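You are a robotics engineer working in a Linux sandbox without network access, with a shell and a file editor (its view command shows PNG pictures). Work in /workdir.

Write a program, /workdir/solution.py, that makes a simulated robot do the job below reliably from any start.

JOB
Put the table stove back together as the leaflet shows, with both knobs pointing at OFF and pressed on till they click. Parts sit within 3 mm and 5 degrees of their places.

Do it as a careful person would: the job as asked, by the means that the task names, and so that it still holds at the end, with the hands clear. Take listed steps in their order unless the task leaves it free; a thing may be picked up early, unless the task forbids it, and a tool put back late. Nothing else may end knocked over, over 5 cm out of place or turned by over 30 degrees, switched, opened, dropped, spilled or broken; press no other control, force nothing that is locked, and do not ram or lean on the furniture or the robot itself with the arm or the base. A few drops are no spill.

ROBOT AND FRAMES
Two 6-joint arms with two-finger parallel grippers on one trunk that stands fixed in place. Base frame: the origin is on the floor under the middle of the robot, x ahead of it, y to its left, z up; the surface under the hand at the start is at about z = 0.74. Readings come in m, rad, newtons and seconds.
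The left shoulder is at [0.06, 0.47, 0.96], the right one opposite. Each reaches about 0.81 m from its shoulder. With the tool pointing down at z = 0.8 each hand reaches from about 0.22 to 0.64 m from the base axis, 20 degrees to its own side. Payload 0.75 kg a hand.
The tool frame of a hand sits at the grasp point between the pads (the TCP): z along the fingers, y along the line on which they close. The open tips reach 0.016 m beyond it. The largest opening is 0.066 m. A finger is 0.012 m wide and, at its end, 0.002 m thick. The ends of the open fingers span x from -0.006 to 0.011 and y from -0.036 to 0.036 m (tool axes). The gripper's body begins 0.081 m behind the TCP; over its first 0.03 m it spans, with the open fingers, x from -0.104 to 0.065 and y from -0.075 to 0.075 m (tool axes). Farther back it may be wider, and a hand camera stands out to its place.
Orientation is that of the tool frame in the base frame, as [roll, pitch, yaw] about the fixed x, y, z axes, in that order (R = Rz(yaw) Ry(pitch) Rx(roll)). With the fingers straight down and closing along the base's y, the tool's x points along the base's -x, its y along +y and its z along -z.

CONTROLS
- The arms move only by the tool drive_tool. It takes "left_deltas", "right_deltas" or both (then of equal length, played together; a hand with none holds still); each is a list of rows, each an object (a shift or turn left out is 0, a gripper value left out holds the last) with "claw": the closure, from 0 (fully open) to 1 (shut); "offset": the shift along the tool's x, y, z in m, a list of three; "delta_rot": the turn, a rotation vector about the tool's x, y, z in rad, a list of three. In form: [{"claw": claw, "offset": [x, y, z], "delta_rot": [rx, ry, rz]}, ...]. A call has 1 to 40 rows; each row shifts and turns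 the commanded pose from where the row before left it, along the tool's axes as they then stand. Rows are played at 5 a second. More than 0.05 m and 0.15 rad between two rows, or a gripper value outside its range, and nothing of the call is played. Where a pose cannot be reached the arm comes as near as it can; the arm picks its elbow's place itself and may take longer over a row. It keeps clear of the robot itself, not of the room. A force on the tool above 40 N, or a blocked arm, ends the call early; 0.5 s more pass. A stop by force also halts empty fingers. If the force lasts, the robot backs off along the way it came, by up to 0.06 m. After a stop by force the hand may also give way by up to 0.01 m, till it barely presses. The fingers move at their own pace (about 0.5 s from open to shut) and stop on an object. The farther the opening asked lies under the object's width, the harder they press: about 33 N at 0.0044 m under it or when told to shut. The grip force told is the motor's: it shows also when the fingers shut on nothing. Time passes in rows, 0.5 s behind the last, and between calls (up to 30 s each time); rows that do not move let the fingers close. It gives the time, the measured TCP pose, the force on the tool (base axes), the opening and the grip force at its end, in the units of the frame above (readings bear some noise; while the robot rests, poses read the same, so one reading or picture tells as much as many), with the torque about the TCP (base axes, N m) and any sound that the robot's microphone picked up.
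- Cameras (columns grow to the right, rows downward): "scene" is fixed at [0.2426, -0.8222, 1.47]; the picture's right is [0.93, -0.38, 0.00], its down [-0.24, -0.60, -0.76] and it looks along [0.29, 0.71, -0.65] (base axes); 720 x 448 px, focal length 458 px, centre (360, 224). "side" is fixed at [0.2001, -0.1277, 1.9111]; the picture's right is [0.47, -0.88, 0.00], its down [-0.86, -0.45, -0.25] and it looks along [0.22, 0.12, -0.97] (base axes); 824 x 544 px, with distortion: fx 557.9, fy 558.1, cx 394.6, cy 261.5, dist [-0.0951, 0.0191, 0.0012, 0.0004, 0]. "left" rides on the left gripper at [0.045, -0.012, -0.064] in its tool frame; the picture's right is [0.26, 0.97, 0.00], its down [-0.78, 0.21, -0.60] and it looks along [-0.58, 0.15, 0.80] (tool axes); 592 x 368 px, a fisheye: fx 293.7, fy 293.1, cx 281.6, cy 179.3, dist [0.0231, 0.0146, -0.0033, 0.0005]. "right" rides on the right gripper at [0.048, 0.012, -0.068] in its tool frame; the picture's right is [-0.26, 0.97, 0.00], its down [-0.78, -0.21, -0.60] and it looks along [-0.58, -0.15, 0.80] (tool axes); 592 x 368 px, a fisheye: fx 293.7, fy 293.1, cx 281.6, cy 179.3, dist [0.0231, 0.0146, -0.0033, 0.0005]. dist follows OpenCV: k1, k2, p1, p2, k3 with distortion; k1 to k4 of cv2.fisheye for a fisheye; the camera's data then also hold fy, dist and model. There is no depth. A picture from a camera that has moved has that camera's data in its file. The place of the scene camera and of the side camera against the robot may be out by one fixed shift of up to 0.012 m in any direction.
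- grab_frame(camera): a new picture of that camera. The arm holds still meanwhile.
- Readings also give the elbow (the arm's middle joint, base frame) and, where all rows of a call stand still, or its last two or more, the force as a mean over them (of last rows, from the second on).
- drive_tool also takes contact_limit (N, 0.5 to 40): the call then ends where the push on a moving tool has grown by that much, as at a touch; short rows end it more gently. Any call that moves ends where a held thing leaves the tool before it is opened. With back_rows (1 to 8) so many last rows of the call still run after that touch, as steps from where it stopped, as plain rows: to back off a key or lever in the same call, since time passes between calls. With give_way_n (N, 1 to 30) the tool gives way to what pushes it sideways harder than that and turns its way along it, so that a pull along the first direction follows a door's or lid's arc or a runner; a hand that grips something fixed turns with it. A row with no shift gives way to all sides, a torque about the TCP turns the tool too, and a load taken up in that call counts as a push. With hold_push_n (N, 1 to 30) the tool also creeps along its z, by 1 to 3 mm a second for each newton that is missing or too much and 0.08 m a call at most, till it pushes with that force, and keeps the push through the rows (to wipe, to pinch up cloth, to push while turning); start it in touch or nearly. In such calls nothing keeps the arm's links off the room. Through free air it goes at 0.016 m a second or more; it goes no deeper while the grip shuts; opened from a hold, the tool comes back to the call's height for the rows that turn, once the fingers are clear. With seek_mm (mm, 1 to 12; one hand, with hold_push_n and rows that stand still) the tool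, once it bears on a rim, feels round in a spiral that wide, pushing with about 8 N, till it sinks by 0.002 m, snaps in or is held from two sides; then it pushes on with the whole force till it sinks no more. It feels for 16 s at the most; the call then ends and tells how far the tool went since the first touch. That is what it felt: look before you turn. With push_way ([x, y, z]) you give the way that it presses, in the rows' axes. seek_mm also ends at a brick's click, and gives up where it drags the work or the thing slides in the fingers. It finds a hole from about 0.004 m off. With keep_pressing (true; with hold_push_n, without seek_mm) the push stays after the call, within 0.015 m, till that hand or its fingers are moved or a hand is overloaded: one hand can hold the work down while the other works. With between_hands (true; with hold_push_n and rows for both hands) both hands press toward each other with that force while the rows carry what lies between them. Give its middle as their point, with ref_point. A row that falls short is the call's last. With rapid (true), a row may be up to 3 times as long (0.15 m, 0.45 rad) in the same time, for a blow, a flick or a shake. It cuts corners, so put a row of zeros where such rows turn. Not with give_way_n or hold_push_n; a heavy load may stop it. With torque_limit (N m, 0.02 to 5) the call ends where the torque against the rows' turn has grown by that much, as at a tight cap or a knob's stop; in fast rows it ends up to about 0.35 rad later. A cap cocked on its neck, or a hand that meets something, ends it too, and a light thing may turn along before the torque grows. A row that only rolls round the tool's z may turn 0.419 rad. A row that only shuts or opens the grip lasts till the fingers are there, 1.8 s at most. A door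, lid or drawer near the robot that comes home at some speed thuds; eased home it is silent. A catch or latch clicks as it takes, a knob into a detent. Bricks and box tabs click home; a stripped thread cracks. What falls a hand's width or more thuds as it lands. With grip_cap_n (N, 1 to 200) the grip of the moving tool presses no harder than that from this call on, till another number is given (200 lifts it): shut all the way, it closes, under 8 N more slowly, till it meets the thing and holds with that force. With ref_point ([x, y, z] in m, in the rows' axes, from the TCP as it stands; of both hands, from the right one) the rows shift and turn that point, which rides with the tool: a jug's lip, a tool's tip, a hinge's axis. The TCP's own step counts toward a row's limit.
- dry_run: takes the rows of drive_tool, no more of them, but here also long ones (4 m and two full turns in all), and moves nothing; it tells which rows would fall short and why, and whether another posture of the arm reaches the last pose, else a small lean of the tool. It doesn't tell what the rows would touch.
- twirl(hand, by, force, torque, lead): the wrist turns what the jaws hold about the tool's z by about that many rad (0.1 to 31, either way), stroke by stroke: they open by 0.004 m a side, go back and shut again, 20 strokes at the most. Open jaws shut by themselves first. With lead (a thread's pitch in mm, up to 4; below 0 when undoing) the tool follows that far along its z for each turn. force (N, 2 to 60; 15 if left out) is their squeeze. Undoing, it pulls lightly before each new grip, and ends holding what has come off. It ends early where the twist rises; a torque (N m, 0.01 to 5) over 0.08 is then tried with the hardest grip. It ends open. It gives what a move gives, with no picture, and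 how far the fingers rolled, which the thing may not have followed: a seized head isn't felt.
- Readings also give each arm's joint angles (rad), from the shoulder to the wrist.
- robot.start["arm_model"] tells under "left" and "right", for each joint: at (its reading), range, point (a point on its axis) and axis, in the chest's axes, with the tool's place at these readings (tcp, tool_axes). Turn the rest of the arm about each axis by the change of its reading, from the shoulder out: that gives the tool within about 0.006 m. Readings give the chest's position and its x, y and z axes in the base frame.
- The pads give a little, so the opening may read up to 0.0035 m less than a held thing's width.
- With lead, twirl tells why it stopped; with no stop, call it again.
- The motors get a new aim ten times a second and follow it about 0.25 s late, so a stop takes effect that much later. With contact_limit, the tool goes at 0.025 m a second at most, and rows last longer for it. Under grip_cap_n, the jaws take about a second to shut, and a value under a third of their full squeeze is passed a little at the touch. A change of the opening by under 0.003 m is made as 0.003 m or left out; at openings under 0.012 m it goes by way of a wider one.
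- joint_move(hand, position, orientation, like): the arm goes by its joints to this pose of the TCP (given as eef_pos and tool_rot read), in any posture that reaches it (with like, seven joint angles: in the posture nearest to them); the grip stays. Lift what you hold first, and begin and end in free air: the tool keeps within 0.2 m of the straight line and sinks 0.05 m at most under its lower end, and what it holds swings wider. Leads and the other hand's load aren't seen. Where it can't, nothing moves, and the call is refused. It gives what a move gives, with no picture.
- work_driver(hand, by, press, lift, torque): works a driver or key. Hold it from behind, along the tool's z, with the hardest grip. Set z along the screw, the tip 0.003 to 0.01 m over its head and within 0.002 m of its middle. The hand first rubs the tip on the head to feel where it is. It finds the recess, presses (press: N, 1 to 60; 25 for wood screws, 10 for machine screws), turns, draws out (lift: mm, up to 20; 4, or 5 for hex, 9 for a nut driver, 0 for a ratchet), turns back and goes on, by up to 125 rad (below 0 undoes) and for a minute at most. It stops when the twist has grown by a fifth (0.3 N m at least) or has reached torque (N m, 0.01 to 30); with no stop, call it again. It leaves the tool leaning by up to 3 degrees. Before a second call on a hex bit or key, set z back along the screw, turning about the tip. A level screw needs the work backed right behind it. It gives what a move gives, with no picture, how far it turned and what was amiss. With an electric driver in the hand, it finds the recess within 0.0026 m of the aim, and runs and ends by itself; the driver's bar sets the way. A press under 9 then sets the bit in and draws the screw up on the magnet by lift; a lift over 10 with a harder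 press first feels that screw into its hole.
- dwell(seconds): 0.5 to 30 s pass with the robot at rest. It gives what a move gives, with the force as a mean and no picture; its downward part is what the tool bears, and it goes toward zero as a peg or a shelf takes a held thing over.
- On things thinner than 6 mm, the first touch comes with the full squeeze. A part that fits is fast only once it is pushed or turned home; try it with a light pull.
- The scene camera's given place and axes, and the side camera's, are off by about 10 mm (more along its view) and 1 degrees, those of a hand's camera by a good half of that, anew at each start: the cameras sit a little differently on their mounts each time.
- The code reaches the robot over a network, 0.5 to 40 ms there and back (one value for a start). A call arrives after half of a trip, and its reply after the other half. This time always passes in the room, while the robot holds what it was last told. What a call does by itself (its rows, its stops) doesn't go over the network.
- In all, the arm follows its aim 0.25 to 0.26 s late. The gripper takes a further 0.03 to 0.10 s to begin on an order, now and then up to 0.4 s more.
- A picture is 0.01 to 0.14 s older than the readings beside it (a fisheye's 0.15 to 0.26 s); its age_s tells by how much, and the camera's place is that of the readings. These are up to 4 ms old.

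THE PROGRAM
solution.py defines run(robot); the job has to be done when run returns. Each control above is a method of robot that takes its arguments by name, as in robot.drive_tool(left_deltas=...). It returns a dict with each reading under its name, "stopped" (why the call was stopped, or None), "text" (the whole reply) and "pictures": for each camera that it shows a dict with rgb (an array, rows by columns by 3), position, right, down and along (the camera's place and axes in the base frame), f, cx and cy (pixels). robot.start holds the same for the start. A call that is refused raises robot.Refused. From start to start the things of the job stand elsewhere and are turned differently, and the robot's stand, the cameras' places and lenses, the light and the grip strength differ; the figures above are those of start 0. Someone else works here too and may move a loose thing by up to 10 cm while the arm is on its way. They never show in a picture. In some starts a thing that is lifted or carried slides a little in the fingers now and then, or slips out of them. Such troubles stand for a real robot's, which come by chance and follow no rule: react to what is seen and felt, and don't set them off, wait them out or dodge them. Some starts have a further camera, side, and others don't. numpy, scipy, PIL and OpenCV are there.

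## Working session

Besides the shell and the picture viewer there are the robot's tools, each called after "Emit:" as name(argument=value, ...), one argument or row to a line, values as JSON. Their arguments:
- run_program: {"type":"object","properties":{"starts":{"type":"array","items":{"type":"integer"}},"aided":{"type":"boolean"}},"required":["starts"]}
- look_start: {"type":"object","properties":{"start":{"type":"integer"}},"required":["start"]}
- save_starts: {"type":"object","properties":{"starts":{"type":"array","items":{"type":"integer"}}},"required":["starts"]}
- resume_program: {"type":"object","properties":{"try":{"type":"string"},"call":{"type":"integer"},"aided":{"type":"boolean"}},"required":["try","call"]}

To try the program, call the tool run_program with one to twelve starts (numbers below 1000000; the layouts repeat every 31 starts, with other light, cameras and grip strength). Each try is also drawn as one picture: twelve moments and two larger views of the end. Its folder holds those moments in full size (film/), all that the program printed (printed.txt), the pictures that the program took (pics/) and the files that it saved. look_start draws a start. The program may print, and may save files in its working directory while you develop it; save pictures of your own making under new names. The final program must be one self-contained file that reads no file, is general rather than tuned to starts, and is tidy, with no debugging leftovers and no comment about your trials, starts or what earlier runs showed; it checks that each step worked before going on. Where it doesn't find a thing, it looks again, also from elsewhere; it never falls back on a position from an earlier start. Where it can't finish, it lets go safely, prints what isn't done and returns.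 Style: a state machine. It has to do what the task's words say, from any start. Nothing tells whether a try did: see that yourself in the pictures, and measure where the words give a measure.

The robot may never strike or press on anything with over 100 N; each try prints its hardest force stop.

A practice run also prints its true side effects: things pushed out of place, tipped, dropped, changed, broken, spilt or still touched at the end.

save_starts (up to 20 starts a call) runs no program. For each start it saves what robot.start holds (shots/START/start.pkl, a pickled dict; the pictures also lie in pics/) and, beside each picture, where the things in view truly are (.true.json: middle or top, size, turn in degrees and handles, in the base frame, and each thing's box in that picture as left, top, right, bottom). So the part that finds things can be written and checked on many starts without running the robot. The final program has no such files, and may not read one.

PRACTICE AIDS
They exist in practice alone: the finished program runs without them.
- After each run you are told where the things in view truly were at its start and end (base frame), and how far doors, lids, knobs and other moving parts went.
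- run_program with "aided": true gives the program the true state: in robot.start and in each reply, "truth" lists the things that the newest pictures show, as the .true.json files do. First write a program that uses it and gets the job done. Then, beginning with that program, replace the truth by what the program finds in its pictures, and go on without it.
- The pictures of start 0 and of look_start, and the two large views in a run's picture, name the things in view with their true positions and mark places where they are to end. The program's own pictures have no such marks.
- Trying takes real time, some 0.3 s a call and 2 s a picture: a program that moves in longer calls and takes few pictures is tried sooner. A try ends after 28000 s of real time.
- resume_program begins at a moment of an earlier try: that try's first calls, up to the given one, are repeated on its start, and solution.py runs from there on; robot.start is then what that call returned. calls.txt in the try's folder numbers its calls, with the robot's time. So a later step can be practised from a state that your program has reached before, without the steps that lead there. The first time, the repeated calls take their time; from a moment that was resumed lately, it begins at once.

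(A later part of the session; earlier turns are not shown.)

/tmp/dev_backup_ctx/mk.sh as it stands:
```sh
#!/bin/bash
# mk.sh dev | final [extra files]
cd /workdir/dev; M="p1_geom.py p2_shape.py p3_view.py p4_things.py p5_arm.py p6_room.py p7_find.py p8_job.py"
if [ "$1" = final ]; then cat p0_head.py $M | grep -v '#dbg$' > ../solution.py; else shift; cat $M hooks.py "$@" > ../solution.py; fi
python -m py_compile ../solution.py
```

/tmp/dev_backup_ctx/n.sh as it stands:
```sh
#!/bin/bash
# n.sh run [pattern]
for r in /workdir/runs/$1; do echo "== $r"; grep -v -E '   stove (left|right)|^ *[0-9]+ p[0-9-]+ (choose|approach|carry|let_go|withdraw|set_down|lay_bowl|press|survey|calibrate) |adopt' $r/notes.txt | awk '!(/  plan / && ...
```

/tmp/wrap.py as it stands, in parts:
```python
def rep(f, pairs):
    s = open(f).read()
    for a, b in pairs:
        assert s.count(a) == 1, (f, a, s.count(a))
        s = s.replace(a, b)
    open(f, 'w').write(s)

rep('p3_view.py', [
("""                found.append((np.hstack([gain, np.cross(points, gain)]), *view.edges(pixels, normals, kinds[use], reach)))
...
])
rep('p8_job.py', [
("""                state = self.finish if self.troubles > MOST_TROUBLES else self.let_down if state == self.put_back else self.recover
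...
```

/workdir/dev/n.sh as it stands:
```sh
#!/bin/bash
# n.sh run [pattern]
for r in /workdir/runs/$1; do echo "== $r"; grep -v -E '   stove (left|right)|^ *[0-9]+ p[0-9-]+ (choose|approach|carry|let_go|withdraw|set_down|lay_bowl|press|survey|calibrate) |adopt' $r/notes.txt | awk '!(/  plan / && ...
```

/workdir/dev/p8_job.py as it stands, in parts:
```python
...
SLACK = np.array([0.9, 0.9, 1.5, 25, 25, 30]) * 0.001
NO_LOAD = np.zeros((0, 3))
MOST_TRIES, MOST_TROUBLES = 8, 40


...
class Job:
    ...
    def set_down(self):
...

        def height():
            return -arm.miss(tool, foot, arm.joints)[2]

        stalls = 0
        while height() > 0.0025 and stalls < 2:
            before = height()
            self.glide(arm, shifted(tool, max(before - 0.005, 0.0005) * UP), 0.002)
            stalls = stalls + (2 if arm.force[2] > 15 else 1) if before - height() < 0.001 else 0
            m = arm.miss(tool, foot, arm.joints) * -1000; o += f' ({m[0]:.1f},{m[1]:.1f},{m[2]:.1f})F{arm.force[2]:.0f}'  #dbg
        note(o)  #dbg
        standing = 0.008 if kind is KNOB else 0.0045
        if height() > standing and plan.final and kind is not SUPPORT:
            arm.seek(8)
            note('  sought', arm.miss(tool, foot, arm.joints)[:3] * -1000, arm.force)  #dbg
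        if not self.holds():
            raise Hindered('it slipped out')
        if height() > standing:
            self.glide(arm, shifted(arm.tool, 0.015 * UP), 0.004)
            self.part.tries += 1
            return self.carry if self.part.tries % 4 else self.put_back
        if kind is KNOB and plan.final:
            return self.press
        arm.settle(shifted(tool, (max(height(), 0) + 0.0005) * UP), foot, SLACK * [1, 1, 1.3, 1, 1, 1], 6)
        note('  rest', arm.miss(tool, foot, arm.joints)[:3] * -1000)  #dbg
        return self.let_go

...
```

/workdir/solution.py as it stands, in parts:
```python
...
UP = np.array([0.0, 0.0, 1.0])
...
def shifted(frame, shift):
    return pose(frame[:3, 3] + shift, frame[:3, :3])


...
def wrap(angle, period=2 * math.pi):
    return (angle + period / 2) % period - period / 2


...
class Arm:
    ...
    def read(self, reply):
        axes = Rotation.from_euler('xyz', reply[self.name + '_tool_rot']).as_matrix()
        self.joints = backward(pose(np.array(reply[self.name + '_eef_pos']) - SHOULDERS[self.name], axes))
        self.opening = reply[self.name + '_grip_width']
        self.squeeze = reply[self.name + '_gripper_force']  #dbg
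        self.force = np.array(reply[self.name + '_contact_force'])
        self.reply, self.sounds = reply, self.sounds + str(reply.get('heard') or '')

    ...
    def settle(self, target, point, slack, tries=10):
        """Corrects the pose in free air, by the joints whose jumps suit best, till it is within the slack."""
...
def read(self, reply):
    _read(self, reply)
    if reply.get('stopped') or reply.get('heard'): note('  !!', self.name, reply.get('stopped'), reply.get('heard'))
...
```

```bash
cd /workdir/dev; ./n.sh 036_start56 '!!|down|spigot|after|plan|TROUBLE|stove now' | cut -c1-260 | head -100
```

```text
== /workdir/runs/036_start56
p21 plan left cost 0.17 lean 25>35 final True
p24 plan left cost 0.35 lean 25>35 final True
p25 plan left cost 0.38 lean 25>35 final True
p28 after q0.83/85 [-0.6 1.4 0.8] tilt 0.8 yaw -170.0 TRUE [0.8 -0.4 -0.7] tilt 0 yaw -5 z -17
p28 plan right cost 0.17 lean 25>35 final True
p29 plan right cost 0.16 lean 25>35 final True
p32 after q0.86/126 [2.2 -0.4 -0.1] tilt 0.7 yaw -100.0 TRUE [2.8 0.4 -0.7] tilt 0 yaw 64 z -17
p32 plan left cost 0.31 lean 15>64 final False
p35 down [-0.2 -0.1 0.1] (-0.2,0.5,2.4)F3
p36 after q0.90/69 [-4.1 1.1 -2.5] tilt 80.4 yaw 81.2 TRUE [-2. 2. -0.7] tilt 80 yaw -109 z -15
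p36 plan left cost 0.86 lean 46>55 final False
p39 plan left cost 1.21 lean 41>60 final False
p40 plan left cost 1.32 lean 41>60 final False
p42 down [0.3 0.1 0.7]
p43 after q0.83/57 [0.7 -0.1 0.] tilt 179.4 yaw 12.1 TRUE [1. -1. -0.5] tilt 180 yaw 36 z 0
p43 plan left cost 0.69 lean 5>5 final False
p44 plan left cost 0.47 lean 5>5 final False
p46 down [0.5 0.1 -0.6] (0.4,1.0,-0.2)F2
p47 after q0.84/58 [0.2 1.3 -0.6] tilt 178.2 yaw 17.9 TRUE [0.9 1.3 -0.5] tilt 180 yaw 17 z -60
p47 plan left cost 2.02 lean 40>61 final False
p48 plan left cost 2.08 lean 40>61 final False
p50 down [0.3 -0.2 0.7]
p51 after q0.88/61 [6.9 -1. -1.9] tilt 79.7 yaw 92.9 TRUE [7. -1. -0.7] tilt 80 yaw 84 z -15
p51 plan left cost 1.16 lean 22>60 final False
p52 plan left cost 1.30 lean 22>65 final False
p54 down [0. 0.4 0.4] (1.6,-0.6,1.0)F3
p55 after q0.84/65 [0.1 -2.4 -0.3] tilt 0.8 yaw -109.9 TRUE [2. 1. -0.5] tilt 0 yaw 15 z 0
p55 plan left cost 0.22 lean 20>20 final True
p58 down [0.2 0.3 0.] (-0.3,-0.6,22.2)F1 (-1.0,-0.4,20.3)F2 (-0.8,-0.5,14.5)F0 (0.0,-0.7,11.3)F3 (-0.6,-0.9,3.4)F1 (0.1,-0.8,5.0)F-0 (0.4,-1.0,2.5)F4
p59 after q0.86/64 [0.4 -0.3 0.2] tilt 1.2 yaw -30.0 TRUE [0.8 -0.4 -0.5] tilt 0 yaw 15 z -23
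p59 plan right cost 2.00 lean 66>55 final False
p60 plan right cost 2.60 lean 60>60 final False
p65 stove now [-0.1 -0.4 0.2 0. 0. -1.9]
p66 down [-1.2 1. -1.4] (1.1,-1.5,4.4)F21
p66 !! right stopped in row 1 (right hand): the force on the tool passed its limit at 42 N (the readings are from after the stop); the commanded pose is now the measured one None
p67 after q0.89/63 [-2.3 -2.2 -0.7] tilt 179.0 yaw -18.7 TRUE [-1. -3. -0.5] tilt 180 yaw -120 z 0
p70 stove now [2.6 0.9 0.1 -0. 0. 3.2]
p70 plan right cost 0.74 lean 5>5 final False
p71 plan right cost 0.59 lean 5>5 final False
p76 stove now [1.8 0.9 0.1 -0. 0. 6.]
p77 down [0.5 0.6 -0.1] (-0.1,-0.8,1.2)F8
p78 after q0.93/64 [0.2 -1. 0.5] tilt 179.4 yaw -57.0 TRUE [-0. -2. -0.5] tilt 180 yaw -139 z -60
p81 stove now [1.4 0.9 0.1 0. -0. 4.2]
p81 plan right cost 2.30 lean 45>67 final False
p82 plan right cost 2.34 lean 40>72 final False
p87 stove now [1.6 0.7 0.1 -0. 0. 5.3]
p88 down [-0. -0.1 -0.9] (1.4,0.2,1.0)F3
p89 after q0.92/66 [2.8 -0.2 -0.3] tilt 68.4 yaw -121.0 TRUE [2. -2. -0.4] tilt 69 yaw 111 z -18
p92 stove now [2.5 0.9 0.1 -0. 0. 2.2]
p94 plan right cost 1.07 lean 4>65 final False
p95 plan right cost 1.08 lean 5>65 final False
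p100 stove now [1.8 0.7 0.1 -0. 0. 5.4]
p101 down [0.5 0.4 0.1] (2.8,0.7,1.3)F2
p102 after q0.79/55 [-1.5 2. -0.2] tilt 0.2 yaw 109.8 TRUE [-0. -1. -0.5] tilt 0 yaw -175 z 0
p102 plan right cost 0.24 lean 20>20 final True
p105 down [-0.7 0.3 -1.4] (2.3,1.0,24.2)F2 (-0.1,-0.8,18.7)F1 (0.1,-0.7,16.9)F3 (-0.2,-1.0,13.5)F2 (0.0,-0.5,7.6)F2 (0.2,-0.8,5.9)F2 (0.5,-0.9,2.3)F5
p106 after q0.86/57 [1.4 0.6 0.2] tilt 0.4 yaw 30.0 TRUE [1.8 0.4 -0.5] tilt 0 yaw -174 z -23
p106 plan left cost 0.28 lean 15>15 final True
p107 plan left cost 2.40 lean 45>63 final False
p108 plan left cost 2.15 lean 45>63 final False
p110 down [0.3 0.7 0.3] (0.6,-0.4,3.2)F2 (0.4,-0.6,2.0)F2
p111 spigot 0.12
p111 after q0.02/1 [-5.6 -7.5 0.3] tilt 71.7 yaw 80.0 TRUE [6. 20. -13.] tilt 170 yaw 31 z -3
p113 plan left cost 0.48 lean 12>0 final False
p114 spigot 8.62
p114 plan left cost 0.33 lean 1>10 final False
p116 down [0.1 0.6 1.2]
p117 after q1.00/52 [-0.4 -0.8 -0.3] tilt 179.3 yaw 6.2 TRUE [-2.9 -1.1 -0.] tilt 180 yaw -70 z -60
p117 plan left cost 2.24 lean 45>63 final False
p118 plan left cost 2.20 lean 45>63 final False
p120 down [0.6 0.1 0.5]
p121 spigot 0.10
p121 after q0.02/1 [-5.8 -7.2 1.2] tilt 71.6 yaw 79.9 TRUE [6. 19. -15.] tilt 0 yaw 122 z 0
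p123 plan left cost 0.39 lean 20>20 final True
p124 spigot 1.45
p124 plan left cost 0.33 lean 20>20 final True
p126 down [0. -0.1 0.4] (-0.3,-0.2,4.3)F2 (1.1,-0.3,2.3)F2
p127 spigot 0.94
p127 after q0.97/70 [-1. 0.7 0.1] tilt 1.2 yaw -30.1 TRUE [-0.2 -0.4 -0.] tilt 0 yaw 122 z 11
p127 plan right cost 0.31 lean 20>20 final True
p128 plan right cost 2.14 lean 40>68 final False
p129 plan right cost 1.99 lean 40>68 final False
p131 down [-0.7 0. 0.9]
p132 spigot 1.90
p132 after q0.13/7 [-1.4 -4.2 0.3] tilt 73.5 yaw 170.2 TRUE [-14. 2. -20.7] tilt 180 yaw 89 z 0
p135 stove now [1.3 1.2 0.2 -0. 0. 8.4]
p137 plan right cost 0.63 lean 0>0 final False
p138 spigot 7.15
p138 plan right cost 0.44 lean 0>0 final False
p143 stove now [1.7 0.6 0.2 -0. 0. 4.5]
p144 down [0.9 0.3 0.1] (-2.1,-1.6,1.7)F4
p145 after q0.90/47 [-1.4 -0.2 1.2] tilt 179.4 yaw -118.8 TRUE [-1.9 -1.5 -0.] tilt 180 yaw 111 z -60
p145 plan right cost 1.93 lean 40>68 final False
p148 down [0.3 0.3 1.]
p149 spigot 0.25
p149 after q0.11/5 [-3.7 -9.6 -2.3] tilt 71.3 yaw 170.9 TRUE [-30. 5. -20.7] tilt 0 yaw 34 z 0
p152 stove now [1.6 1.4 0.2 -0. 0. 10.4]
p154 plan right cost 0.44 lean 20>20 final True
p155 spigot 0.47
```

```bash
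cd /workdir/dev; cat p5_arm.py; cat hooks.py
```

```text
# ---------------------------------------------------------------------------
# The arms
# ---------------------------------------------------------------------------

SHOULDERS = {'left': np.array([0.06, 0.47, 0.96]), 'right': np.array([0.06, -0.47, 0.96])}
UPPER_ARM, FOREARM, HAND = np.array([0.06, 0.0, 0.3]), 0.3, 0.1997
FULL_OPENING = 0.066
JOINT_LOW = np.array([-2.9, -1.7, 0.3, -2.9, 0.12, -2.9])
JOINT_HIGH = np.array([2.9, 1.21, 2.7, 2.9, 2.1, 2.9])
# Friction: the idle way of a joint's command when it reverses, and the least jump that the joint makes.
JOINT_PLAY = np.array([9, 21, 9, 1, 0, 6]) * 0.001
JOINT_JUMP = np.array([2.5, 4, 6, 7, 7, 9]) * 0.001
# Joint zeros, shift and tilt of the arm's foot, shift and turn of the hand: how far each may be out.
ERROR_SIZES = np.array([0.025, 0.02, 0.02, 0.05, 0.04, 0.05] + [0.006] * 3 + [0.007] * 2 + [0.001] * 3 + [0.003] * 3)


def forward(joints):
    """The tool's pose, from the shoulder."""
    upper = rot_z(joints[0]) @ rot_y(joints[1])
    lower = upper @ rot_y(joints[2])
    axes = lower @ rot_z(joints[3]) @ rot_y(joints[4]) @ rot_z(joints[5])
    return pose(upper @ UPPER_ARM + FOREARM * lower[:, 2] + HAND * axes[:, 2], axes)


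def backward(frames):
    """The joint angles for tool poses, from the shoulder. Out of reach, the elbow is straight."""
    axes = frames[..., :3, :3]
    x, y, z = np.moveaxis(frames[..., :3, 3] - HAND * axes[..., 2], -1, 0)
    upper, crook = norm(UPPER_ARM), math.atan2(UPPER_ARM[0], UPPER_ARM[2])
    bend = np.arccos(np.clip((x * x + y * y + z * z - upper ** 2 - FOREARM ** 2) / (2 * upper * FOREARM), -1, 1))
    rise = np.arctan2(np.hypot(x, y), z) - np.arctan2(FOREARM * np.sin(bend), upper + FOREARM * np.cos(bend))
    turn, pitch = np.arctan2(y, x), rise + bend
    along = np.stack([np.cos(turn) * np.sin(pitch), np.sin(turn) * np.sin(pitch), np.cos(pitch)], -1)
    across = np.stack([-np.sin(turn), np.cos(turn), 0 * turn], -1)
    wrist = np.stack([np.cross(across, along), across, along], -2) @ axes
    return np.stack([turn, rise - crook, bend + crook, np.arctan2(wrist[..., 1, 2], wrist[..., 0, 2]),
                     np.arccos(np.clip(wrist[..., 2, 2], -1, 1)), np.arctan2(wrist[..., 2, 1], -wrist[..., 2, 0])], -1)


class Arm:
    """One arm. Its readings are corrected by the fitted errors, and its commands lead by the joints' friction."""

    def __init__(self, robot, name):
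        self.robot, self.name, self.sounds = robot, name, ''
        self.set_errors(np.zeros(len(ERROR_SIZES)))
        self.read(robot.start)
        self.command = self.joints.copy()
        self.ways = np.zeros(6)
        self.home = pose([0.3, SHOULDERS[name][1], 1.03], tool_axes(0))
        camera = View(robot.start['pictures'][name], self.opening).camera
        self.told_mount = self.mount = inverse(forward(self.joints)) @ shifted(camera, -SHOULDERS[name])

    def set_errors(self, errors):
        self.errors = errors
        self.foot = pose(SHOULDERS[self.name] + errors[6:9], rot([*errors[9:11], 0]))
        self.hand = nudged(np.eye(4), errors[11:])

    def tool_at(self, joints):
        return self.foot @ forward(joints + self.errors[:6]) @ self.hand

    def joints_for(self, tools):
        return backward(inverse(self.foot) @ tools @ inverse(self.hand)) - self.errors[:6]

    def freedom(self, tools):
        """How far the joints stay from their limits, from a straight elbow and from a straight wrist."""
        joints = self.joints_for(tools)
        return np.minimum(joints - JOINT_LOW - np.maximum(-self.errors[:6], 0), JOINT_HIGH - joints).min(-1)

    def wrist(self, tool):
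        """The wrist's place, from the shoulder."""
        return apply(tool, [0, 0, -HAND]) - self.foot[:3, 3]

    def drawn_in(self, tool, reach):
        """The tool pose, shifted level till the wrist is within that reach of the shoulder."""
        x, y, z = self.wrist(tool)
        share = math.sqrt(max(reach ** 2 - z ** 2, 0)) / math.hypot(x, y)
        return shifted(tool, min(share - 1, 0) * np.array([x, y, 0]))

    @property
    def tool(self):
        return self.tool_at(self.joints)

    def read(self, reply):
        axes = Rotation.from_euler('xyz', reply[self.name + '_tool_rot']).as_matrix()
        self.joints = backward(pose(np.array(reply[self.name + '_eef_pos']) - SHOULDERS[self.name], axes))
        self.opening = reply[self.name + '_grip_width']
        self.squeeze = reply[self.name + '_gripper_force']  #dbg
        self.force = np.array(reply[self.name + '_contact_force'])
        self.reply, self.sounds = reply, self.sounds + str(reply.get('heard') or '')

    def drive(self, rows, **options):
        self.read(self.robot.drive_tool(**{self.name + '_deltas': rows}, **options))
        if self.reply['stopped']:
            self.command, self.ways = self.joints.copy(), np.zeros(6)
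        return not self.reply['stopped']

    def follow(self, path):
        """Passes through the joint angles of the path, one a row. Tells whether the arm went unhindered."""
        expected, rows = self.joints.copy(), []
        for joints in path:
            moves = abs(joints - expected) > 0.6 * JOINT_JUMP
            ways = np.where(moves, np.sign(joints - expected), self.ways)
            command = self.command + moves * (joints - expected) + (ways - self.ways) * JOINT_PLAY / 2
            command = np.clip(command, JOINT_LOW - 0.07, JOINT_HIGH + 0.01)
            step = difference(forward(self.command), forward(command))
            pieces = int(max(norm(step[:3]) / 0.049, norm(step[3:]) / 0.149)) + 1
            rows += [{'offset': (rot(-step[3:] * k / pieces) @ step[:3] / pieces).tolist(),
                      'delta_rot': (step[3:] / pieces).tolist()} for k in range(pieces)]
            self.command, self.ways, expected = command, ways, np.where(moves, joints, expected)
        rows.append({'offset': [0, 0, 0]})
        return all(self.drive(rows[first:first + 40]) for first in range(0, len(rows), 40))

    def sweep(self, joints):
        """Goes to the joint angles by the joints, with a soft start and a soft end."""
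        start = self.joints
        tools = [forward(start + share * (joints - start)) for share in np.linspace(0, 1, 9)]
        steps = np.array([difference(a, b) for a, b in zip(tools, tools[1:])])
        count = 2 + int(8 * max(np.linalg.norm(steps[:, :3], axis=1).max() / 0.028,
                                np.linalg.norm(steps[:, 3:], axis=1).max() / 0.09, abs(joints - start).max() / 0.8))
        shares = (1 - np.cos(np.linspace(0, math.pi, count + 1)[1:])) / 2
        return self.follow(start + shares[:, None] * (joints - start))

    def glide(self, target, pace):
        """Goes to the pose in a straight line."""
        start = self.tool
        step = difference(start, target)
        count = 1 + int(max(norm(step[:3]), norm(step[3:]) * 0.2) / pace)
        tools = np.array([blend(start, target, (k + 1) / count) for k in range(count)])
        return self.freedom(tools).min() > -0.07 and self.follow(self.joints_for(tools))

    def miss(self, target, point, joints):
        """How far a point of the tool lies from its target, and how far the tool is turned from it."""
        tool = self.tool_at(joints)
        return np.concatenate([apply(target, point) - apply(tool, point), rotvec(target[:3, :3] @ tool[:3, :3].T)])

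    def settle(self, target, point, slack, tries=10):
        """Corrects the pose in free air, by the joints whose jumps suit best, till it is within the slack."""
        for _ in range(tries):
            miss = self.miss(target, point, self.joints) / slack
            if norm(miss) < 1:
                return True
            beside = np.stack([self.miss(target, point, self.joints + 1e-4 * e) / slack for e in np.eye(6)], 1)
            gains = (miss[:, None] - beside) / 1e-4
            scatter = ((gains * JOINT_JUMP * 0.4) ** 2).sum(0)
            best, choice = miss @ miss, None
            for used in np.array(list(itertools.product((0, 1), repeat=6))[1:], bool):
                turns, active = np.zeros(6), gains[:, used]
                turns[used] = np.linalg.solve(active.T @ active + 100 * np.eye(used.sum()), active.T @ miss)
                turns = np.sign(turns) * np.clip(abs(turns), JOINT_JUMP, 0.05)
                left = norm(miss - gains @ turns) ** 2 + scatter[used].sum()
                if left < best:
                    best, choice = left, turns
            if choice is None or not self.follow(self.joints + np.array([[0.6], [1]]) * choice):
                break
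        return norm(self.miss(target, point, self.joints) / slack) < 2

    def seek(self, force):
        """Presses straight down, feeling round for the hole."""
        down = -self.tool[2, :3]
        self.drive([{'offset': [0, 0, 0]}] * 3, hold_push_n=force, seek_mm=4, push_way=down.tolist())
        self.command, self.ways = self.joints.copy(), np.zeros(6)

    def grip(self, opening):
        return self.drive([{'claw': min(max(1 - opening / FULL_OPENING, 0.0), 1.0)}])

    def look(self):
        """A picture of the hand's camera, taken at rest."""
        self.read(self.robot.dwell(seconds=0.5))
        return self.view_of(self.robot.grab_frame(camera=self.name))

    def view_of(self, reply):
        view = View(reply['pictures'][self.name], self.opening)
        view.joints = backward(shifted(view.camera, -SHOULDERS[self.name]) @ inverse(self.told_mount))
        self.place_camera(view)
        return view

    def place_camera(self, view):
        view.camera = self.tool_at(view.joints) @ self.mount
        view.mask_fingers(self.mount)

    def find_mount(self, views):
        """Fits the camera's place on the hand to the fingers in the views."""
        for view in views:
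            view.camera, view.clear = np.eye(4), view.field
        told = inverse(self.told_mount)
        places = grid(told, span(0.012, 0.0015), span(0.012, 0.0015), span(0.02, 0.002))
        scores = sum(view.scan(Fingers.outline(view, told), places, 2) for view in views[:3])
        starts = peaks(places, scores, 4, 0.003)
        fits = [fit(views, Fingers, place, 0.006, 0.007, (6, 4, 3, 2, 2), told) for place in starts]
        best = max(fits, key=lambda found: found.met, default=Fit(told))
        self.mount = inverse(best.place)
        for view in views:
            self.place_camera(view)
        return best.quality > 0.6


import pickle, time
np.set_printoptions(suppress=True, precision=1, linewidth=200)
LOG = dict(lines=[], pics=[], keeps=[]); JOB = []
NAMES = {'small cap': 'small burner cap', 'large cap': 'large burner cap', 'knob': 'stove knob'}
def note(*a, quiet=False):
    t = JOB[0].arms[0].reply['time'] if JOB else 0
    if JOB: t = max(x.reply['time'] for x in JOB[0].arms)
    LOG['lines'].append(f'{t:5.0f} p{len(LOG["pics"])-1} ' + ' '.join(str(x) for x in a))
def keep(view, kind, place, tag):
    LOG['keeps'].append(dict(pic=view.index, kind=getattr(kind, 'name', 'stove'), place=place, tag=tag, camera=view.camera))
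def note_fit(job, part, found, tag):
    c = apply(inverse(job.room.stove) @ found.place, part.kind.middle) * 1000
    o = f'  {tag} {part} s{found.score:.2f} q{found.quality:.2f}/{found.met} at {c} tilt {tilt_of(found.place)/DEG:.0f}'
    if part.place is not None and tag != 'adopt': o += f' moved {(apply(found.place, part.kind.middle) - apply(part.place, part.kind.middle))*1000}'
    note(o); LOG['keeps'].append(dict(pic=len(LOG['pics'])-1, kind=part.kind.name, place=found.place, tag=tag))
def true_of(job, view, kind, near):
    T = LOG['pics'][view.index]['truth']
    if not T: return ''
    st = [t for t in T if t['name'] == 'table stove']
    if st: LOG['true_stove'] = pose([*st[0]['centre'][:2], STOVE_Z], rot_z((st[0]['yaw'] + 90) * DEG))
    if 'true_stove' not in LOG: return ''
    S = LOG['true_stove']; c = apply(inverse(job.room.stove) @ near, kind.middle)
    ts = [t for t in T if t['name'] == NAMES.get(kind.name, kind.name)]
    if not ts: return ' TRUE none'
    t = min(ts, key=lambda t: norm(apply(inverse(S), t['centre']) - c))
    return f" TRUE {(apply(inverse(S), t['centre']) - c) * 1000} tilt {t['tilt']} yaw {wrap((t['yaw'] + 90) * DEG - yaw_of(S)) / DEG:.0f} z {(t['foot_top_z'][0] - STOVE_Z) * 1000:.0f}"
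def note_after(job, view, found):
    k = job.part.kind; g = job.plan.goal; S = inverse(job.room.stove)
    off = (apply(S @ found.place, k.height * UP) - apply(S @ (job.part.seat(job.room.stove) if job.plan.final else g), k.height * UP)) * 1000
    note(f'  after q{found.quality:.2f}/{found.met} {off} tilt {tilt_of(found.place)/DEG:.1f} yaw {yaw_of(S @ found.place)/DEG:.1f}' + true_of(job, view, k, job.part.seat(job.room.stove) if job.plan.final else g))
    keep(view, k, found.place, 'after')
_view_of = Arm.view_of
def view_of(self, reply):
    v = _view_of(self, reply); v.index = len(LOG['pics'])
    p = dict(reply['pictures'][self.name]); p['rgb'] = cv2.imencode('.png', p['rgb'])[1]
    LOG['pics'].append(dict(pic=p, arm=self.name, opening=self.opening, camera=v.camera, mount=self.mount, joints=v.joints, stove=JOB[0].room.stove if JOB else None, truth=reply.get('truth')))
    return v
Arm.view_of = view_of
_read = Arm.read
def read(self, reply):
    _read(self, reply)
    if reply.get('stopped') or reply.get('heard'): note('  !!', self.name, reply.get('stopped'), reply.get('heard'))
Arm.read = read
def run(robot):
    job = Job(robot); JOB.append(job); t0 = time.process_time()
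    try:
        job.run()
    finally:
        LOG['stove'] = job.room.stove; LOG['arms'] = {a.name: (a.errors, a.mount, a.told_mount) for a in job.arms}
        LOG['parts'] = [(str(p), p.place, p.seated, p.tries) for p in job.room.parts]
        open('notes.txt', 'w').write('\n'.join(LOG['lines']) + '\n'); pickle.dump(LOG, open('log.pkl', 'wb'))
        print('tries', [p.tries for p in job.room.parts], f'cpu {time.process_time()-t0:.0f}')
```

```bash
cd /workdir/dev; cat p3_view.py
```

```text
# ---------------------------------------------------------------------------
# Pictures of the hand cameras, and the fitting of shapes to them
# ---------------------------------------------------------------------------

FINGER_SECTIONS = np.array([  # z, then the spans in x and, from the tip's inner face, in y
    (16, -0.3, 9.5, 0, 2.1), (-18, -12.7, 16.3, 3.4, 16.8), (-22, -14, 24, 3.8, 22), (-30, -17, 29, 4.6, 28),
    (-44, -22, 30, 6, 34), (-66, -30, 20, 8, 50)]) * MM


def finger_corners(opening, side, depths):
    """The four corners of a finger's section at each of the depths, in the tool frame."""
    spans = [np.interp(-depths, -FINGER_SECTIONS[:, 0], FINGER_SECTIONS[:, k]) for k in range(5)]
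    return np.stack([np.stack([spans[x], side * (opening / 2 + spans[y]), spans[0]], 1)
                     for x in (1, 2) for y in (3, 4)], 1)


class Fingers:
    """The outline of the fingers, by which a camera's place on its hand is found."""

    @staticmethod
    def outline(view, _):
        points, tangents = [], []
        for side in (1, -1):
            near, far = (np.array([x, side * view.opening / 2, 0.016]) for x in (0.0095, -0.0003))
            outer = near + [0, side * 0.0021, 0]
            back, inner = np.array([0.2, side * 0.432, -1]), np.array([-0.363, side * 0.1, -1])
            for start, end, count in ((outer + 0.024 * back, outer + 0.001 * back, 14),
                                      (0.88 * near + 0.12 * far, 0.12 * near + 0.88 * far, 6),
                                      (far + 0.002 * inner, far + 0.05 * inner, 16)):
                points.append(np.linspace(start, end, count))
                tangents.append(np.tile(side * unit(end - start), (count, 1)))
        points = np.concatenate(points)
        return points, np.concatenate(tangents), np.full(len(points), DARK)


class View:
    """One fisheye picture. camera is its pose in the room; clear marks the pixels that may be trusted."""

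    def __init__(self, picture, opening):
        self.opening = opening
        self.image = cv2.GaussianBlur(picture['rgb'].astype(np.float32), (0, 0), 0.7)
        self.focal = np.array([picture['f'], picture['fy']])
        self.centre = np.array([picture['cx'], picture['cy']])
        self.lens = np.array(picture['dist'])
        left, _, right = np.linalg.svd(np.array([picture['right'], picture['down'], picture['along']]).T)
        self.camera = pose(picture['position'], left @ right)
        rows, columns = np.mgrid[:self.image.shape[0], :self.image.shape[1]]
        self.field = np.hypot(columns - self.centre[0], rows - self.centre[1]) < 1.1 * self.focal[0]
        self.field[:3] = self.field[-30:] = self.field[:, :3] = self.field[:, -3:] = False
        self.clear = self.field
        self.covers = []
        self.slopes = {}
        red, green, blue = np.moveaxis(self.image, -1, 0)
        warmth, brightness = (red - blue) / (red + blue + 1), self.image.mean(-1)
        self.colours = {BRASS: np.maximum(1.4 * (warmth > 0.37), 0.85 * ((red > 230) & (green > 205))),
                        DARK: (warmth < 0.3) & (brightness < 0.62 * np.percentile(brightness[self.field], 80))}

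    def pixels(self, points):
        """Where points in the camera's frame show."""
        radius = np.hypot(points[..., 0], points[..., 1]) + 1e-12
        angle = np.arctan2(radius, points[..., 2])
        square, k = angle * angle, self.lens
        scale = angle * (1 + square * (k[0] + square * (k[1] + square * (k[2] + square * k[3])))) / radius
        return points[..., :2] * scale[..., None] * self.focal + self.centre

    def project(self, points):
        return self.pixels(apply(inverse(self.camera), points))

    def cells(self, pixels):
        rows, columns = self.clear.shape
        return (np.clip(np.rint(pixels[..., 1]), 0, rows - 1).astype(int),
                np.clip(np.rint(pixels[..., 0]), 0, columns - 1).astype(int))

    def sees(self, pixels):
        return self.clear[self.cells(pixels)]

    def mask_fingers(self, mount):
        mask = np.zeros(self.clear.shape, np.uint8)
        for side in (1, -1):
            corners = finger_corners(self.opening, side, np.arange(0.016, -0.0661, -0.002))
            corners = np.rint(self.pixels(apply(inverse(mount), corners))).astype(np.int32)
            for k in range(len(corners) - 1):
                cv2.fillConvexPoly(mask, cv2.convexHull(corners[k:k + 2].reshape(-1, 2)), 1)
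        self.clear = self.field & (cv2.dilate(mask, np.ones((7, 7), np.uint8)) == 0)

    def covered(self, points):
        """Which points of the room lie behind one of the covers, the other things that are in view."""
        hidden = np.zeros(len(points), bool)
        for shape, place in self.covers:
            back = inverse(place)
            hidden |= shape.hides(apply(back, points), apply(back, self.camera[:3, 3]), foreign=True)
        return hidden

    def pixels_and_normals(self, points, tangents):
        pixels = self.pixels(points)
        along = unit(self.pixels(points + 1e-4 * tangents) - pixels)
        return pixels, np.stack([-along[..., 1], along[..., 0]], -1)

    def edges(self, pixels, normals, kinds, reach):
        """Offsets and strengths of the three best edges of the wanted contrast along each normal."""
        steps = np.arange(-reach - 1.5, reach + 1.6, 0.5)
        lines = pixels[:, None] + steps[None, :, None] * normals[:, None]
        along = np.stack([normals[:, 1], -normals[:, 0]], -1)[:, None]
        profile = sum(cv2.remap(self.image, (lines + aside * along).astype(np.float32), None, cv2.INTER_LINEAR,
                                borderMode=cv2.BORDER_REPLICATE) for aside in (-1.2, 0, 1.2)) / 3
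        response = contrast((profile[:, :-4] - profile[:, 4:]) / 2, kinds[:, None])
        before, here, after = response[:, :-2], response[:, 1:-1], response[:, 2:]
        peak = (here > before) & (here >= after) & (here > 1.2) & self.sees(lines[:, 3:-3])
        offsets = steps[3:-3] + 0.25 * (before - after) / np.minimum(before - 2 * here + after, -1e-6)
        strengths = np.where(peak, here, 0)
        best = np.argsort(-strengths, 1)[:, :3]
        return np.take_along_axis(np.where(peak, offsets, 0), best, 1), np.take_along_axis(strengths, best, 1)

    def tint(self, shape, places):
        """At each of the places, which differ by shifts alone: how far the shape's surface shows its colour."""
        if shape.colour is None:
            return np.ones(len(places))
        points = shape.painted(self, places[0])
        cells = self.cells(self.project(points @ places[0, :3, :3].T + places[:, None, :3, 3]))
        clear = self.clear[cells]
        return np.minimum(((self.colours[shape.colour][cells] * clear).sum(1) + 0.3) / (0.87 * clear.sum(1) + 0.6), 1)

    def scan(self, outline, places, blur):
        """A quick score of an outline at each of many places in the room."""
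        if blur not in self.slopes:
            soft = cv2.GaussianBlur(np.log(self.image + 25), (0, 0), blur) * (blur * 0.3)
            self.slopes[blur] = cv2.Sobel(soft, -1, 1, 0), cv2.Sobel(soft, -1, 0, 1)
        across, down = self.slopes[blur]
        points, tangents, kinds = outline
        scores = []
        for first in range(0, len(places), 1000):
            seen = inverse(self.camera) @ places[first:first + 1000]
            axes = seen[:, :3, :3].transpose(0, 2, 1)
            pixels, normals = self.pixels_and_normals(points @ axes + seen[:, None, :3, 3], tangents @ axes)
            cells = self.cells(pixels)
            rightward, downward = across[cells], down[cells]
            inward = contrast(-rightward * normals[..., :1] - downward * normals[..., 1:], kinds)
            sideways = contrast(rightward * normals[..., 1:] - downward * normals[..., :1], ANY)
            scores.append(((inward - sideways) / (abs(inward) + sideways + 0.1) * self.clear[cells]).mean(1))
        return np.concatenate(scores)


class Fit:
    """A fitted place, the information behind it, and how many of the edges in view were met."""

    def __init__(self, place, information=None, met=0, shown=0):
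        self.place, self.information, self.met = place, information, met
        self.quality = met / max(shown, 1)
        self.score = met / (shown + 15)

    @property
    def convincing(self):
        return self.score > 0.33 and self.quality > 0.5


def nearest_edges(offsets, strengths, shifts, scale):
    misses = offsets - shifts[:, None]
    weights = strengths / (strengths + 4) * np.sqrt(strengths / (strengths.max(1, keepdims=True) + 1e-6))
    weights = weights / (1 + (misses / scale) ** 2) ** 2
    best = np.arange(len(shifts)), weights.argmax(1)
    return misses[best], weights[best]


def fit(views, shape, place, shift, turn, reaches=(8, 5, 3, 2), prior=None):
    """Moves a place until the shape's outline lies on edges in the views.

    shift and turn tell how far the truth may be from the prior, along and about the room's axes."""
    prior = place if prior is None else prior
    to_room = np.kron(np.eye(2), prior[:3, :3])
    stiffness = to_room.T @ np.diag(1 / np.concatenate([np.ones(3) * shift, np.ones(3) * turn]) ** 2) @ to_room
    for reach in reaches:
        found = []
        for view in views:
            seen = inverse(view.camera) @ place
            points, tangents, kinds = shape.outline(view, place)
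            pixels, normals = view.pixels_and_normals(apply(seen, points), tangents @ seen[:3, :3].T)
            use = view.sees(pixels) & ~view.covered(apply(place, points))
            if use.sum() >= 4:
                points, pixels, normals = points[use], pixels[use], normals[use]
                moved = view.pixels(apply(seen, points + 1e-5 * np.eye(3)[:, None]))
                gain = ((moved - pixels) * normals).sum(-1).T / 1e-5
                edges = view.edges(pixels, normals, kinds[use], reach)
                found.append((np.hstack([gain, np.cross(points, gain)]), *edges))
        if not found:
            return Fit(place)
        gains, offsets, strengths = (np.concatenate(column) for column in zip(*found))
        step, strain = np.zeros(6), difference(prior, place)
        for scale in (1, 0.7, 0.5, 0.4):
            misses, weights = nearest_edges(offsets, strengths, gains @ step, scale * reach)
            information = (gains.T * weights) @ gains
            step += np.linalg.solve(information + stiffness, (gains.T * weights) @ misses - stiffness @ (strain + step))
        place = nudged(place, step)
    return Fit(place, information, int(((abs(misses) < 1) & (weights > 0.1)).sum()), len(misses))


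def grid(frame, xs, ys, zs=(0,), yaws=(0,)):
    """The frame, shifted along the room's axes and turned about the vertical in all of these ways."""
    shifts = np.stack(np.meshgrid(xs, ys, zs), -1).reshape(-1, 3)
    places = np.repeat([pose(frame[:3, 3], rot_z(yaw) @ frame[:3, :3]) for yaw in yaws], len(shifts), 0)
    places[:, :3, 3] += np.tile(shifts, (len(yaws), 1))
    return places


def span(reach, step):
    count = round(reach / step)
    return np.arange(-count, count + 1) * step


def peaks(places, scores, count, apart):
    """The best places that lie apart from one another."""
    found, scores = [], scores.copy()
    while len(found) < count and scores.max() > 0:
        found.append(places[scores.argmax()])
        scores[np.linalg.norm(places[:, :3, 3] - found[-1][:3, 3], axis=1) < apart] = 0
    return found
```

```bash
cd /workdir/dev; cat /tmp/wrap.py | head -12; python - <<'E'
exec(open('/tmp/wrap.py').read().split("rep('p3_view.py'")[0])
rep('p8_job.py', [
("(2 if arm.force[2] > 15 else 1)", "(2 if arm.force[2] > FIRM_TOUCH else 1)"),
("        arm.settle(shifted(tool, (max(height(), 0) + 0.0005) * UP), foot, SLACK * [1, 1, 1.3, 1, 1, 1], 6)\n",
 "        if arm.force[2] < FIRM_TOUCH:\n            arm.settle(shifted(tool, (max(height(), 0) + 0.0005) * UP), foot, SLACK * [1, 1, 1.3, 1, 1, 1], 6)\n"),
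("NO_LOAD = np.zeros((0, 3))\n", "NO_LOAD = np.zeros((0, 3))\nFIRM_TOUCH = 15\n"),
])
E
./mk.sh dev; tail -5 ../solution.py
```

```text
def rep(f, pairs):
    s = open(f).read()
    for a, b in pairs:
        assert s.count(a) == 1, (f, a, s.count(a))
        s = s.replace(a, b)
    open(f, 'w').write(s)

rep('p3_view.py', [
("""                found.append((np.hstack([gain, np.cross(points, gain)]), *view.edges(pixels, normals, kinds[use], reach)))
""", """                edges = view.edges(pixels, normals, kinds[use], reach)
                found.append((np.hstack([gain, np.cross(points, gain)]), *edges))
""")])
    finally:
        LOG['stove'] = job.room.stove; LOG['arms'] = {a.name: (a.errors, a.mount, a.told_mount) for a in job.arms}
        LOG['parts'] = [(str(p), p.place, p.seated, p.tries) for p in job.room.parts]
        open('notes.txt', 'w').write('\n'.join(LOG['lines']) + '\n'); pickle.dump(LOG, open('log.pkl', 'wb'))
        print('tries', [p.tries for p in job.room.parts], f'cpu {time.process_time()-t0:.0f}')
```

Emit:
run_program(
  starts=[103,105,102],
)

```text
start 103: the program ran to its end; ended at 856 s after 597 calls; force stops 0; side effects: none; picture: runs/037_start103/film.png
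truly, at the start (base frame, m): table stove middle [0.66, -0.1, 0.782], turned -90.0 degrees; drip bowl middle [0.528, 0.289, 0.757], turned -88.0 degrees; pan support middle [0.742, 0.374, 0.766], turned 74.0 degrees; small burner middle [0.43, 0.135, 0.76], turned 89.0 degrees; small burner cap middle [0.431, 0.02, 0.755], turned 116.0 degrees; drip bowl middle [0.478, -0.535, 0.757], turned -6.0 degrees; pan support middle [0.698, -0.465, 0.767], turned -45.0 degrees; large burner middle [0.453, -0.301, 0.768], turned -45.0 degrees; large burner cap middle [0.519, -0.402, 0.755], turned -9.0 degrees; stove knob middle [0.465, -0.069, 0.762], turned -125.0 degrees; stove knob middle [0.465, -0.131, 0.762], turned -55.0 degrees; narrow white board middle [0.465, -0.1, 0.744], turned -90.0 degrees; long white board middle [0.628, 0.292, 0.744], turned -88.0 degrees
truly, at the end (base frame, m): table stove middle [0.66, -0.1, 0.782], turned -90.0 degrees; drip bowl middle [0.686, 0.022, 0.8], turned -28.0 degrees; pan support middle [0.684, 0.022, 0.827], turned 45.0 degrees; small burner middle [0.686, 0.022, 0.805], turned 158.0 degrees; small burner cap middle [0.686, 0.023, 0.826], turned 175.0 degrees; drip bowl middle [0.685, -0.222, 0.8], turned 99.0 degrees; pan support middle [0.685, -0.223, 0.827], turned 45.0 degrees; large burner middle [0.686, -0.222, 0.805], turned 56.0 degrees; large burner cap middle [0.686, -0.222, 0.826], turned -79.0 degrees; stove knob middle [0.564, -0.067, 0.824], turned -90.0 degrees; stove knob middle [0.564, -0.133, 0.824], turned -90.0 degrees; white cake box right front ear middle [0.511, 0.549, 0.741], turned to -0.0 degrees (shut 90.0, open 0.0); white cake box inner wall middle [0.458, 0.66, 0.741], turned to -0.0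 degrees (shut 90.0, open 0.0); white cake box wall top middle [0.485, 0.66, 0.741], turned to -0.0 degrees (shut 90.0, open 0.0); white cake box front wall middle [0.513, 0.66, 0.741], turned to -0.0 degrees (shut 90.0, open 0.0); long grey board middle [0.61, -0.465, 0.744], turned -90.0 degrees
truly, parts that move: white cake box right side turns from 90 (shut) to 0 (open) degrees: -0 at the start, -0 to -0 on the way, -0 at the end; white cake box right front ear turns from 90 (shut) to 0 (open) degrees: -0 at the start, -0 to -0 on the way, -0 at the end; white cake box inner wall turns from 90 (shut) to 0 (open) degrees: -0 at the start, -0 to -0 on the way, -0 at the end; white cake box wall top turns from 90 (shut) to 0 (open) degrees: -0 at the start, -0 to -0 on the way, -0 at the end; white cake box front wall turns from 90 (shut) to 0 (open) degrees: -0 at the start, -0 to -0 on the way, -0 at the end; white cake box right back ear turns from 90 (shut) to 0 (open) degrees: 0 at the start, 0 to 0 on the way, 0 at the end; white cake box right lid wing turns from 90 (shut) to 0 (open) degrees: 0 at the start, 0 to 0 on the way, 0 at the end
tries [2, 2, 2, 1, 2, 1, 1, 1, 1, 1] cpu 79

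start 105: the program ran to its end; ended at 785 s after 544 calls; force stops 0; side effects: none; picture: runs/037_start105/film.png
truly, at the start (base frame, m): table stove middle [0.56, 0.0, 0.782], turned -90.0 degrees; drip bowl middle [0.445, 0.376, 0.757], turned -88.0 degrees; pan support middle [0.704, 0.411, 0.766], turned 47.0 degrees; small burner middle [0.381, 0.194, 0.768], turned 92.0 degrees; small burner cap middle [0.376, 0.105, 0.755], turned 163.0 degrees; drip bowl middle [0.364, -0.346, 0.757], turned 106.0 degrees; pan support middle [0.598, -0.365, 0.767], turned -45.0 degrees; large burner middle [0.365, -0.2, 0.768], turned 22.0 degrees; large burner cap middle [0.365, -0.09, 0.755], turned -90.0 degrees; stove knob middle [0.365, 0.031, 0.762], turned -125.0 degrees; stove knob middle [0.365, -0.031, 0.762], turned -55.0 degrees; narrow white board middle [0.365, 0.0, 0.744], turned -90.0 degrees; long white board middle [0.545, 0.379, 0.744], turned -88.0 degrees; long grey board middle [0.51, -0.365, 0.744], turned -90.0 degrees
truly, at the end (base frame, m): table stove middle [0.56, 0.0, 0.782], turned -90.0 degrees; drip bowl middle [0.586, 0.124, 0.8], turned -65.0 degrees; pan support middle [0.586, 0.123, 0.827], turned 45.0 degrees; small burner middle [0.586, 0.122, 0.805], turned 62.0 degrees; small burner cap middle [0.585, 0.122, 0.826], turned 163.0 degrees; drip bowl middle [0.586, -0.121, 0.8], turned 73.0 degrees; pan support middle [0.585, -0.122, 0.827], turned -45.0 degrees; large burner middle [0.586, -0.122, 0.805], turned -18.0 degrees; large burner cap middle [0.587, -0.122, 0.826], turned -110.0 degrees; stove knob middle [0.464, 0.033, 0.824], turned -90.0 degrees; stove knob middle [0.464, -0.033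, 0.824], turned -90.0 degrees; white cake box right front ear middle [0.411, 0.65, 0.741], turned to -0.0 degrees (shut 90.0, open 0.0); long grey board middle [0.51, -0.365, 0.744], turned -90.0 degrees; long white board middle [0.545, 0.379, 0.744], turned -88.0 degrees; white cake box right side middle [0.518, 0.65, 0.741], turned to -0.0 degrees (shut 90.0, open 0.0); white cake box inner wall middle [0.358, 0.76, 0.741], turned to -0.0 degrees (shut 90.0, open 0.0)
truly, parts that move: white cake box right side turns from 90 (shut) to 0 (open) degrees: -0 at the start, -0 to -0 on the way, -0 at the end; white cake box right back ear turns from 90 (shut) to 0 (open) degrees: 0 at the start, 0 to 0 on the way, 0 at the end; white cake box right front ear turns from 90 (shut) to 0 (open) degrees: -0 at the start, -0 to -0 on the way, -0 at the end; white cake box inner wall turns from 90 (shut) to 0 (open) degrees: -0 at the start, -0 to -0 on the way, -0 at the end; white cake box right lid wing turns from 90 (shut) to 0 (open) degrees: 0 at the start, 0 to 0 on the way, 0 at the end; white cake box back wall turns from 90 (shut) to 0 (open) degrees: 0 at the start, 0 to 0 on the way, 0 at the end
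tries [2, 2, 1, 1, 1, 1, 2, 1, 1, 1] cpu 79

start 102: the program ran to its end; ended at 841 s after 585 calls; force stops 0; side effects: none; picture: runs/037_start102/film.png
truly, at the start (base frame, m): table stove middle [0.559, 0.003, 0.782], turned -90.0 degrees; drip bowl middle [0.407, 0.428, 0.757], turned 33.0 degrees; pan support middle [0.652, 0.49, 0.765], turned -128.0 degrees; small burner middle [0.321, 0.239, 0.76], turned 153.0 degrees; small burner cap middle [0.341, 0.13, 0.755], turned -150.0 degrees; drip bowl middle [0.41, -0.365, 0.757], turned -90.0 degrees; pan support middle [0.598, -0.365, 0.767], turned -45.0 degrees; large burner middle [0.365, -0.238, 0.76], turned -74.0 degrees; large burner cap middle [0.352, -0.087, 0.755], turned -93.0 degrees; stove knob middle [0.36, 0.034, 0.762], turned -128.0 degrees; stove knob middle [0.356, -0.028, 0.762], turned -58.0 degrees; narrow white board middle [0.358, 0.003, 0.744], turned -93.0 degrees
truly, at the end (base frame, m): table stove middle [0.559, 0.003, 0.782], turned -90.0 degrees; drip bowl middle [0.587, 0.125, 0.8], turned -95.0 degrees; pan support middle [0.585, 0.125, 0.827], turned -136.0 degrees; small burner middle [0.585, 0.125, 0.805], turned -69.0 degrees; small burner cap middle [0.585, 0.125, 0.826], turned -170.0 degrees; drip bowl middle [0.584, -0.118, 0.8], turned -125.0 degrees; pan support middle [0.582, -0.119, 0.827], turned -46.0 degrees; large burner middle [0.584, -0.119, 0.805], turned -37.0 degrees; large burner cap middle [0.585, -0.119, 0.826], turned -138.0 degrees; stove knob middle [0.463, 0.037, 0.824], turned -91.0 degrees; stove knob middle [0.462, -0.029, 0.824], turned -90.0 degrees; white cake box right front ear middle [0.411,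 0.649, 0.741], turned to -0.0 degrees (shut 90.0, open 0.0); long grey board middle [0.51, -0.365, 0.744], turned -90.0 degrees; long white board middle [0.533, 0.398, 0.744], turned -89.0 degrees; white cake box right side middle [0.518, 0.649, 0.741], turned to -0.0 degrees (shut 90.0, open 0.0); white cake box inner wall middle [0.358, 0.76, 0.741], turned to -0.0 degrees (shut 90.0, open 0.0)
truly, parts that move: white cake box right side turns from 90 (shut) to 0 (open) degrees: -0 at the start, -0 to -0 on the way, -0 at the end; white cake box right back ear turns from 90 (shut) to 0 (open) degrees: 0 at the start, 0 to 0 on the way, 0 at the end; white cake box right front ear turns from 90 (shut) to 0 (open) degrees: -0 at the start, -0 to -0 on the way, -0 at the end; white cake box inner wall turns from 90 (shut) to 0 (open) degrees: -0 at the start, -0 to -0 on the way, -0 at the end; white cake box right lid wing turns from 90 (shut) to 0 (open) degrees: 0 at the start, 0 to 0 on the way, 0 at the end; white cake box back wall turns from 90 (shut) to 0 (open) degrees: 0 at the start, 0 to 0 on the way, 0 at the end
tries [2, 2, 1, 1, 1, 1, 1, 2, 1, 1] cpu 76
```

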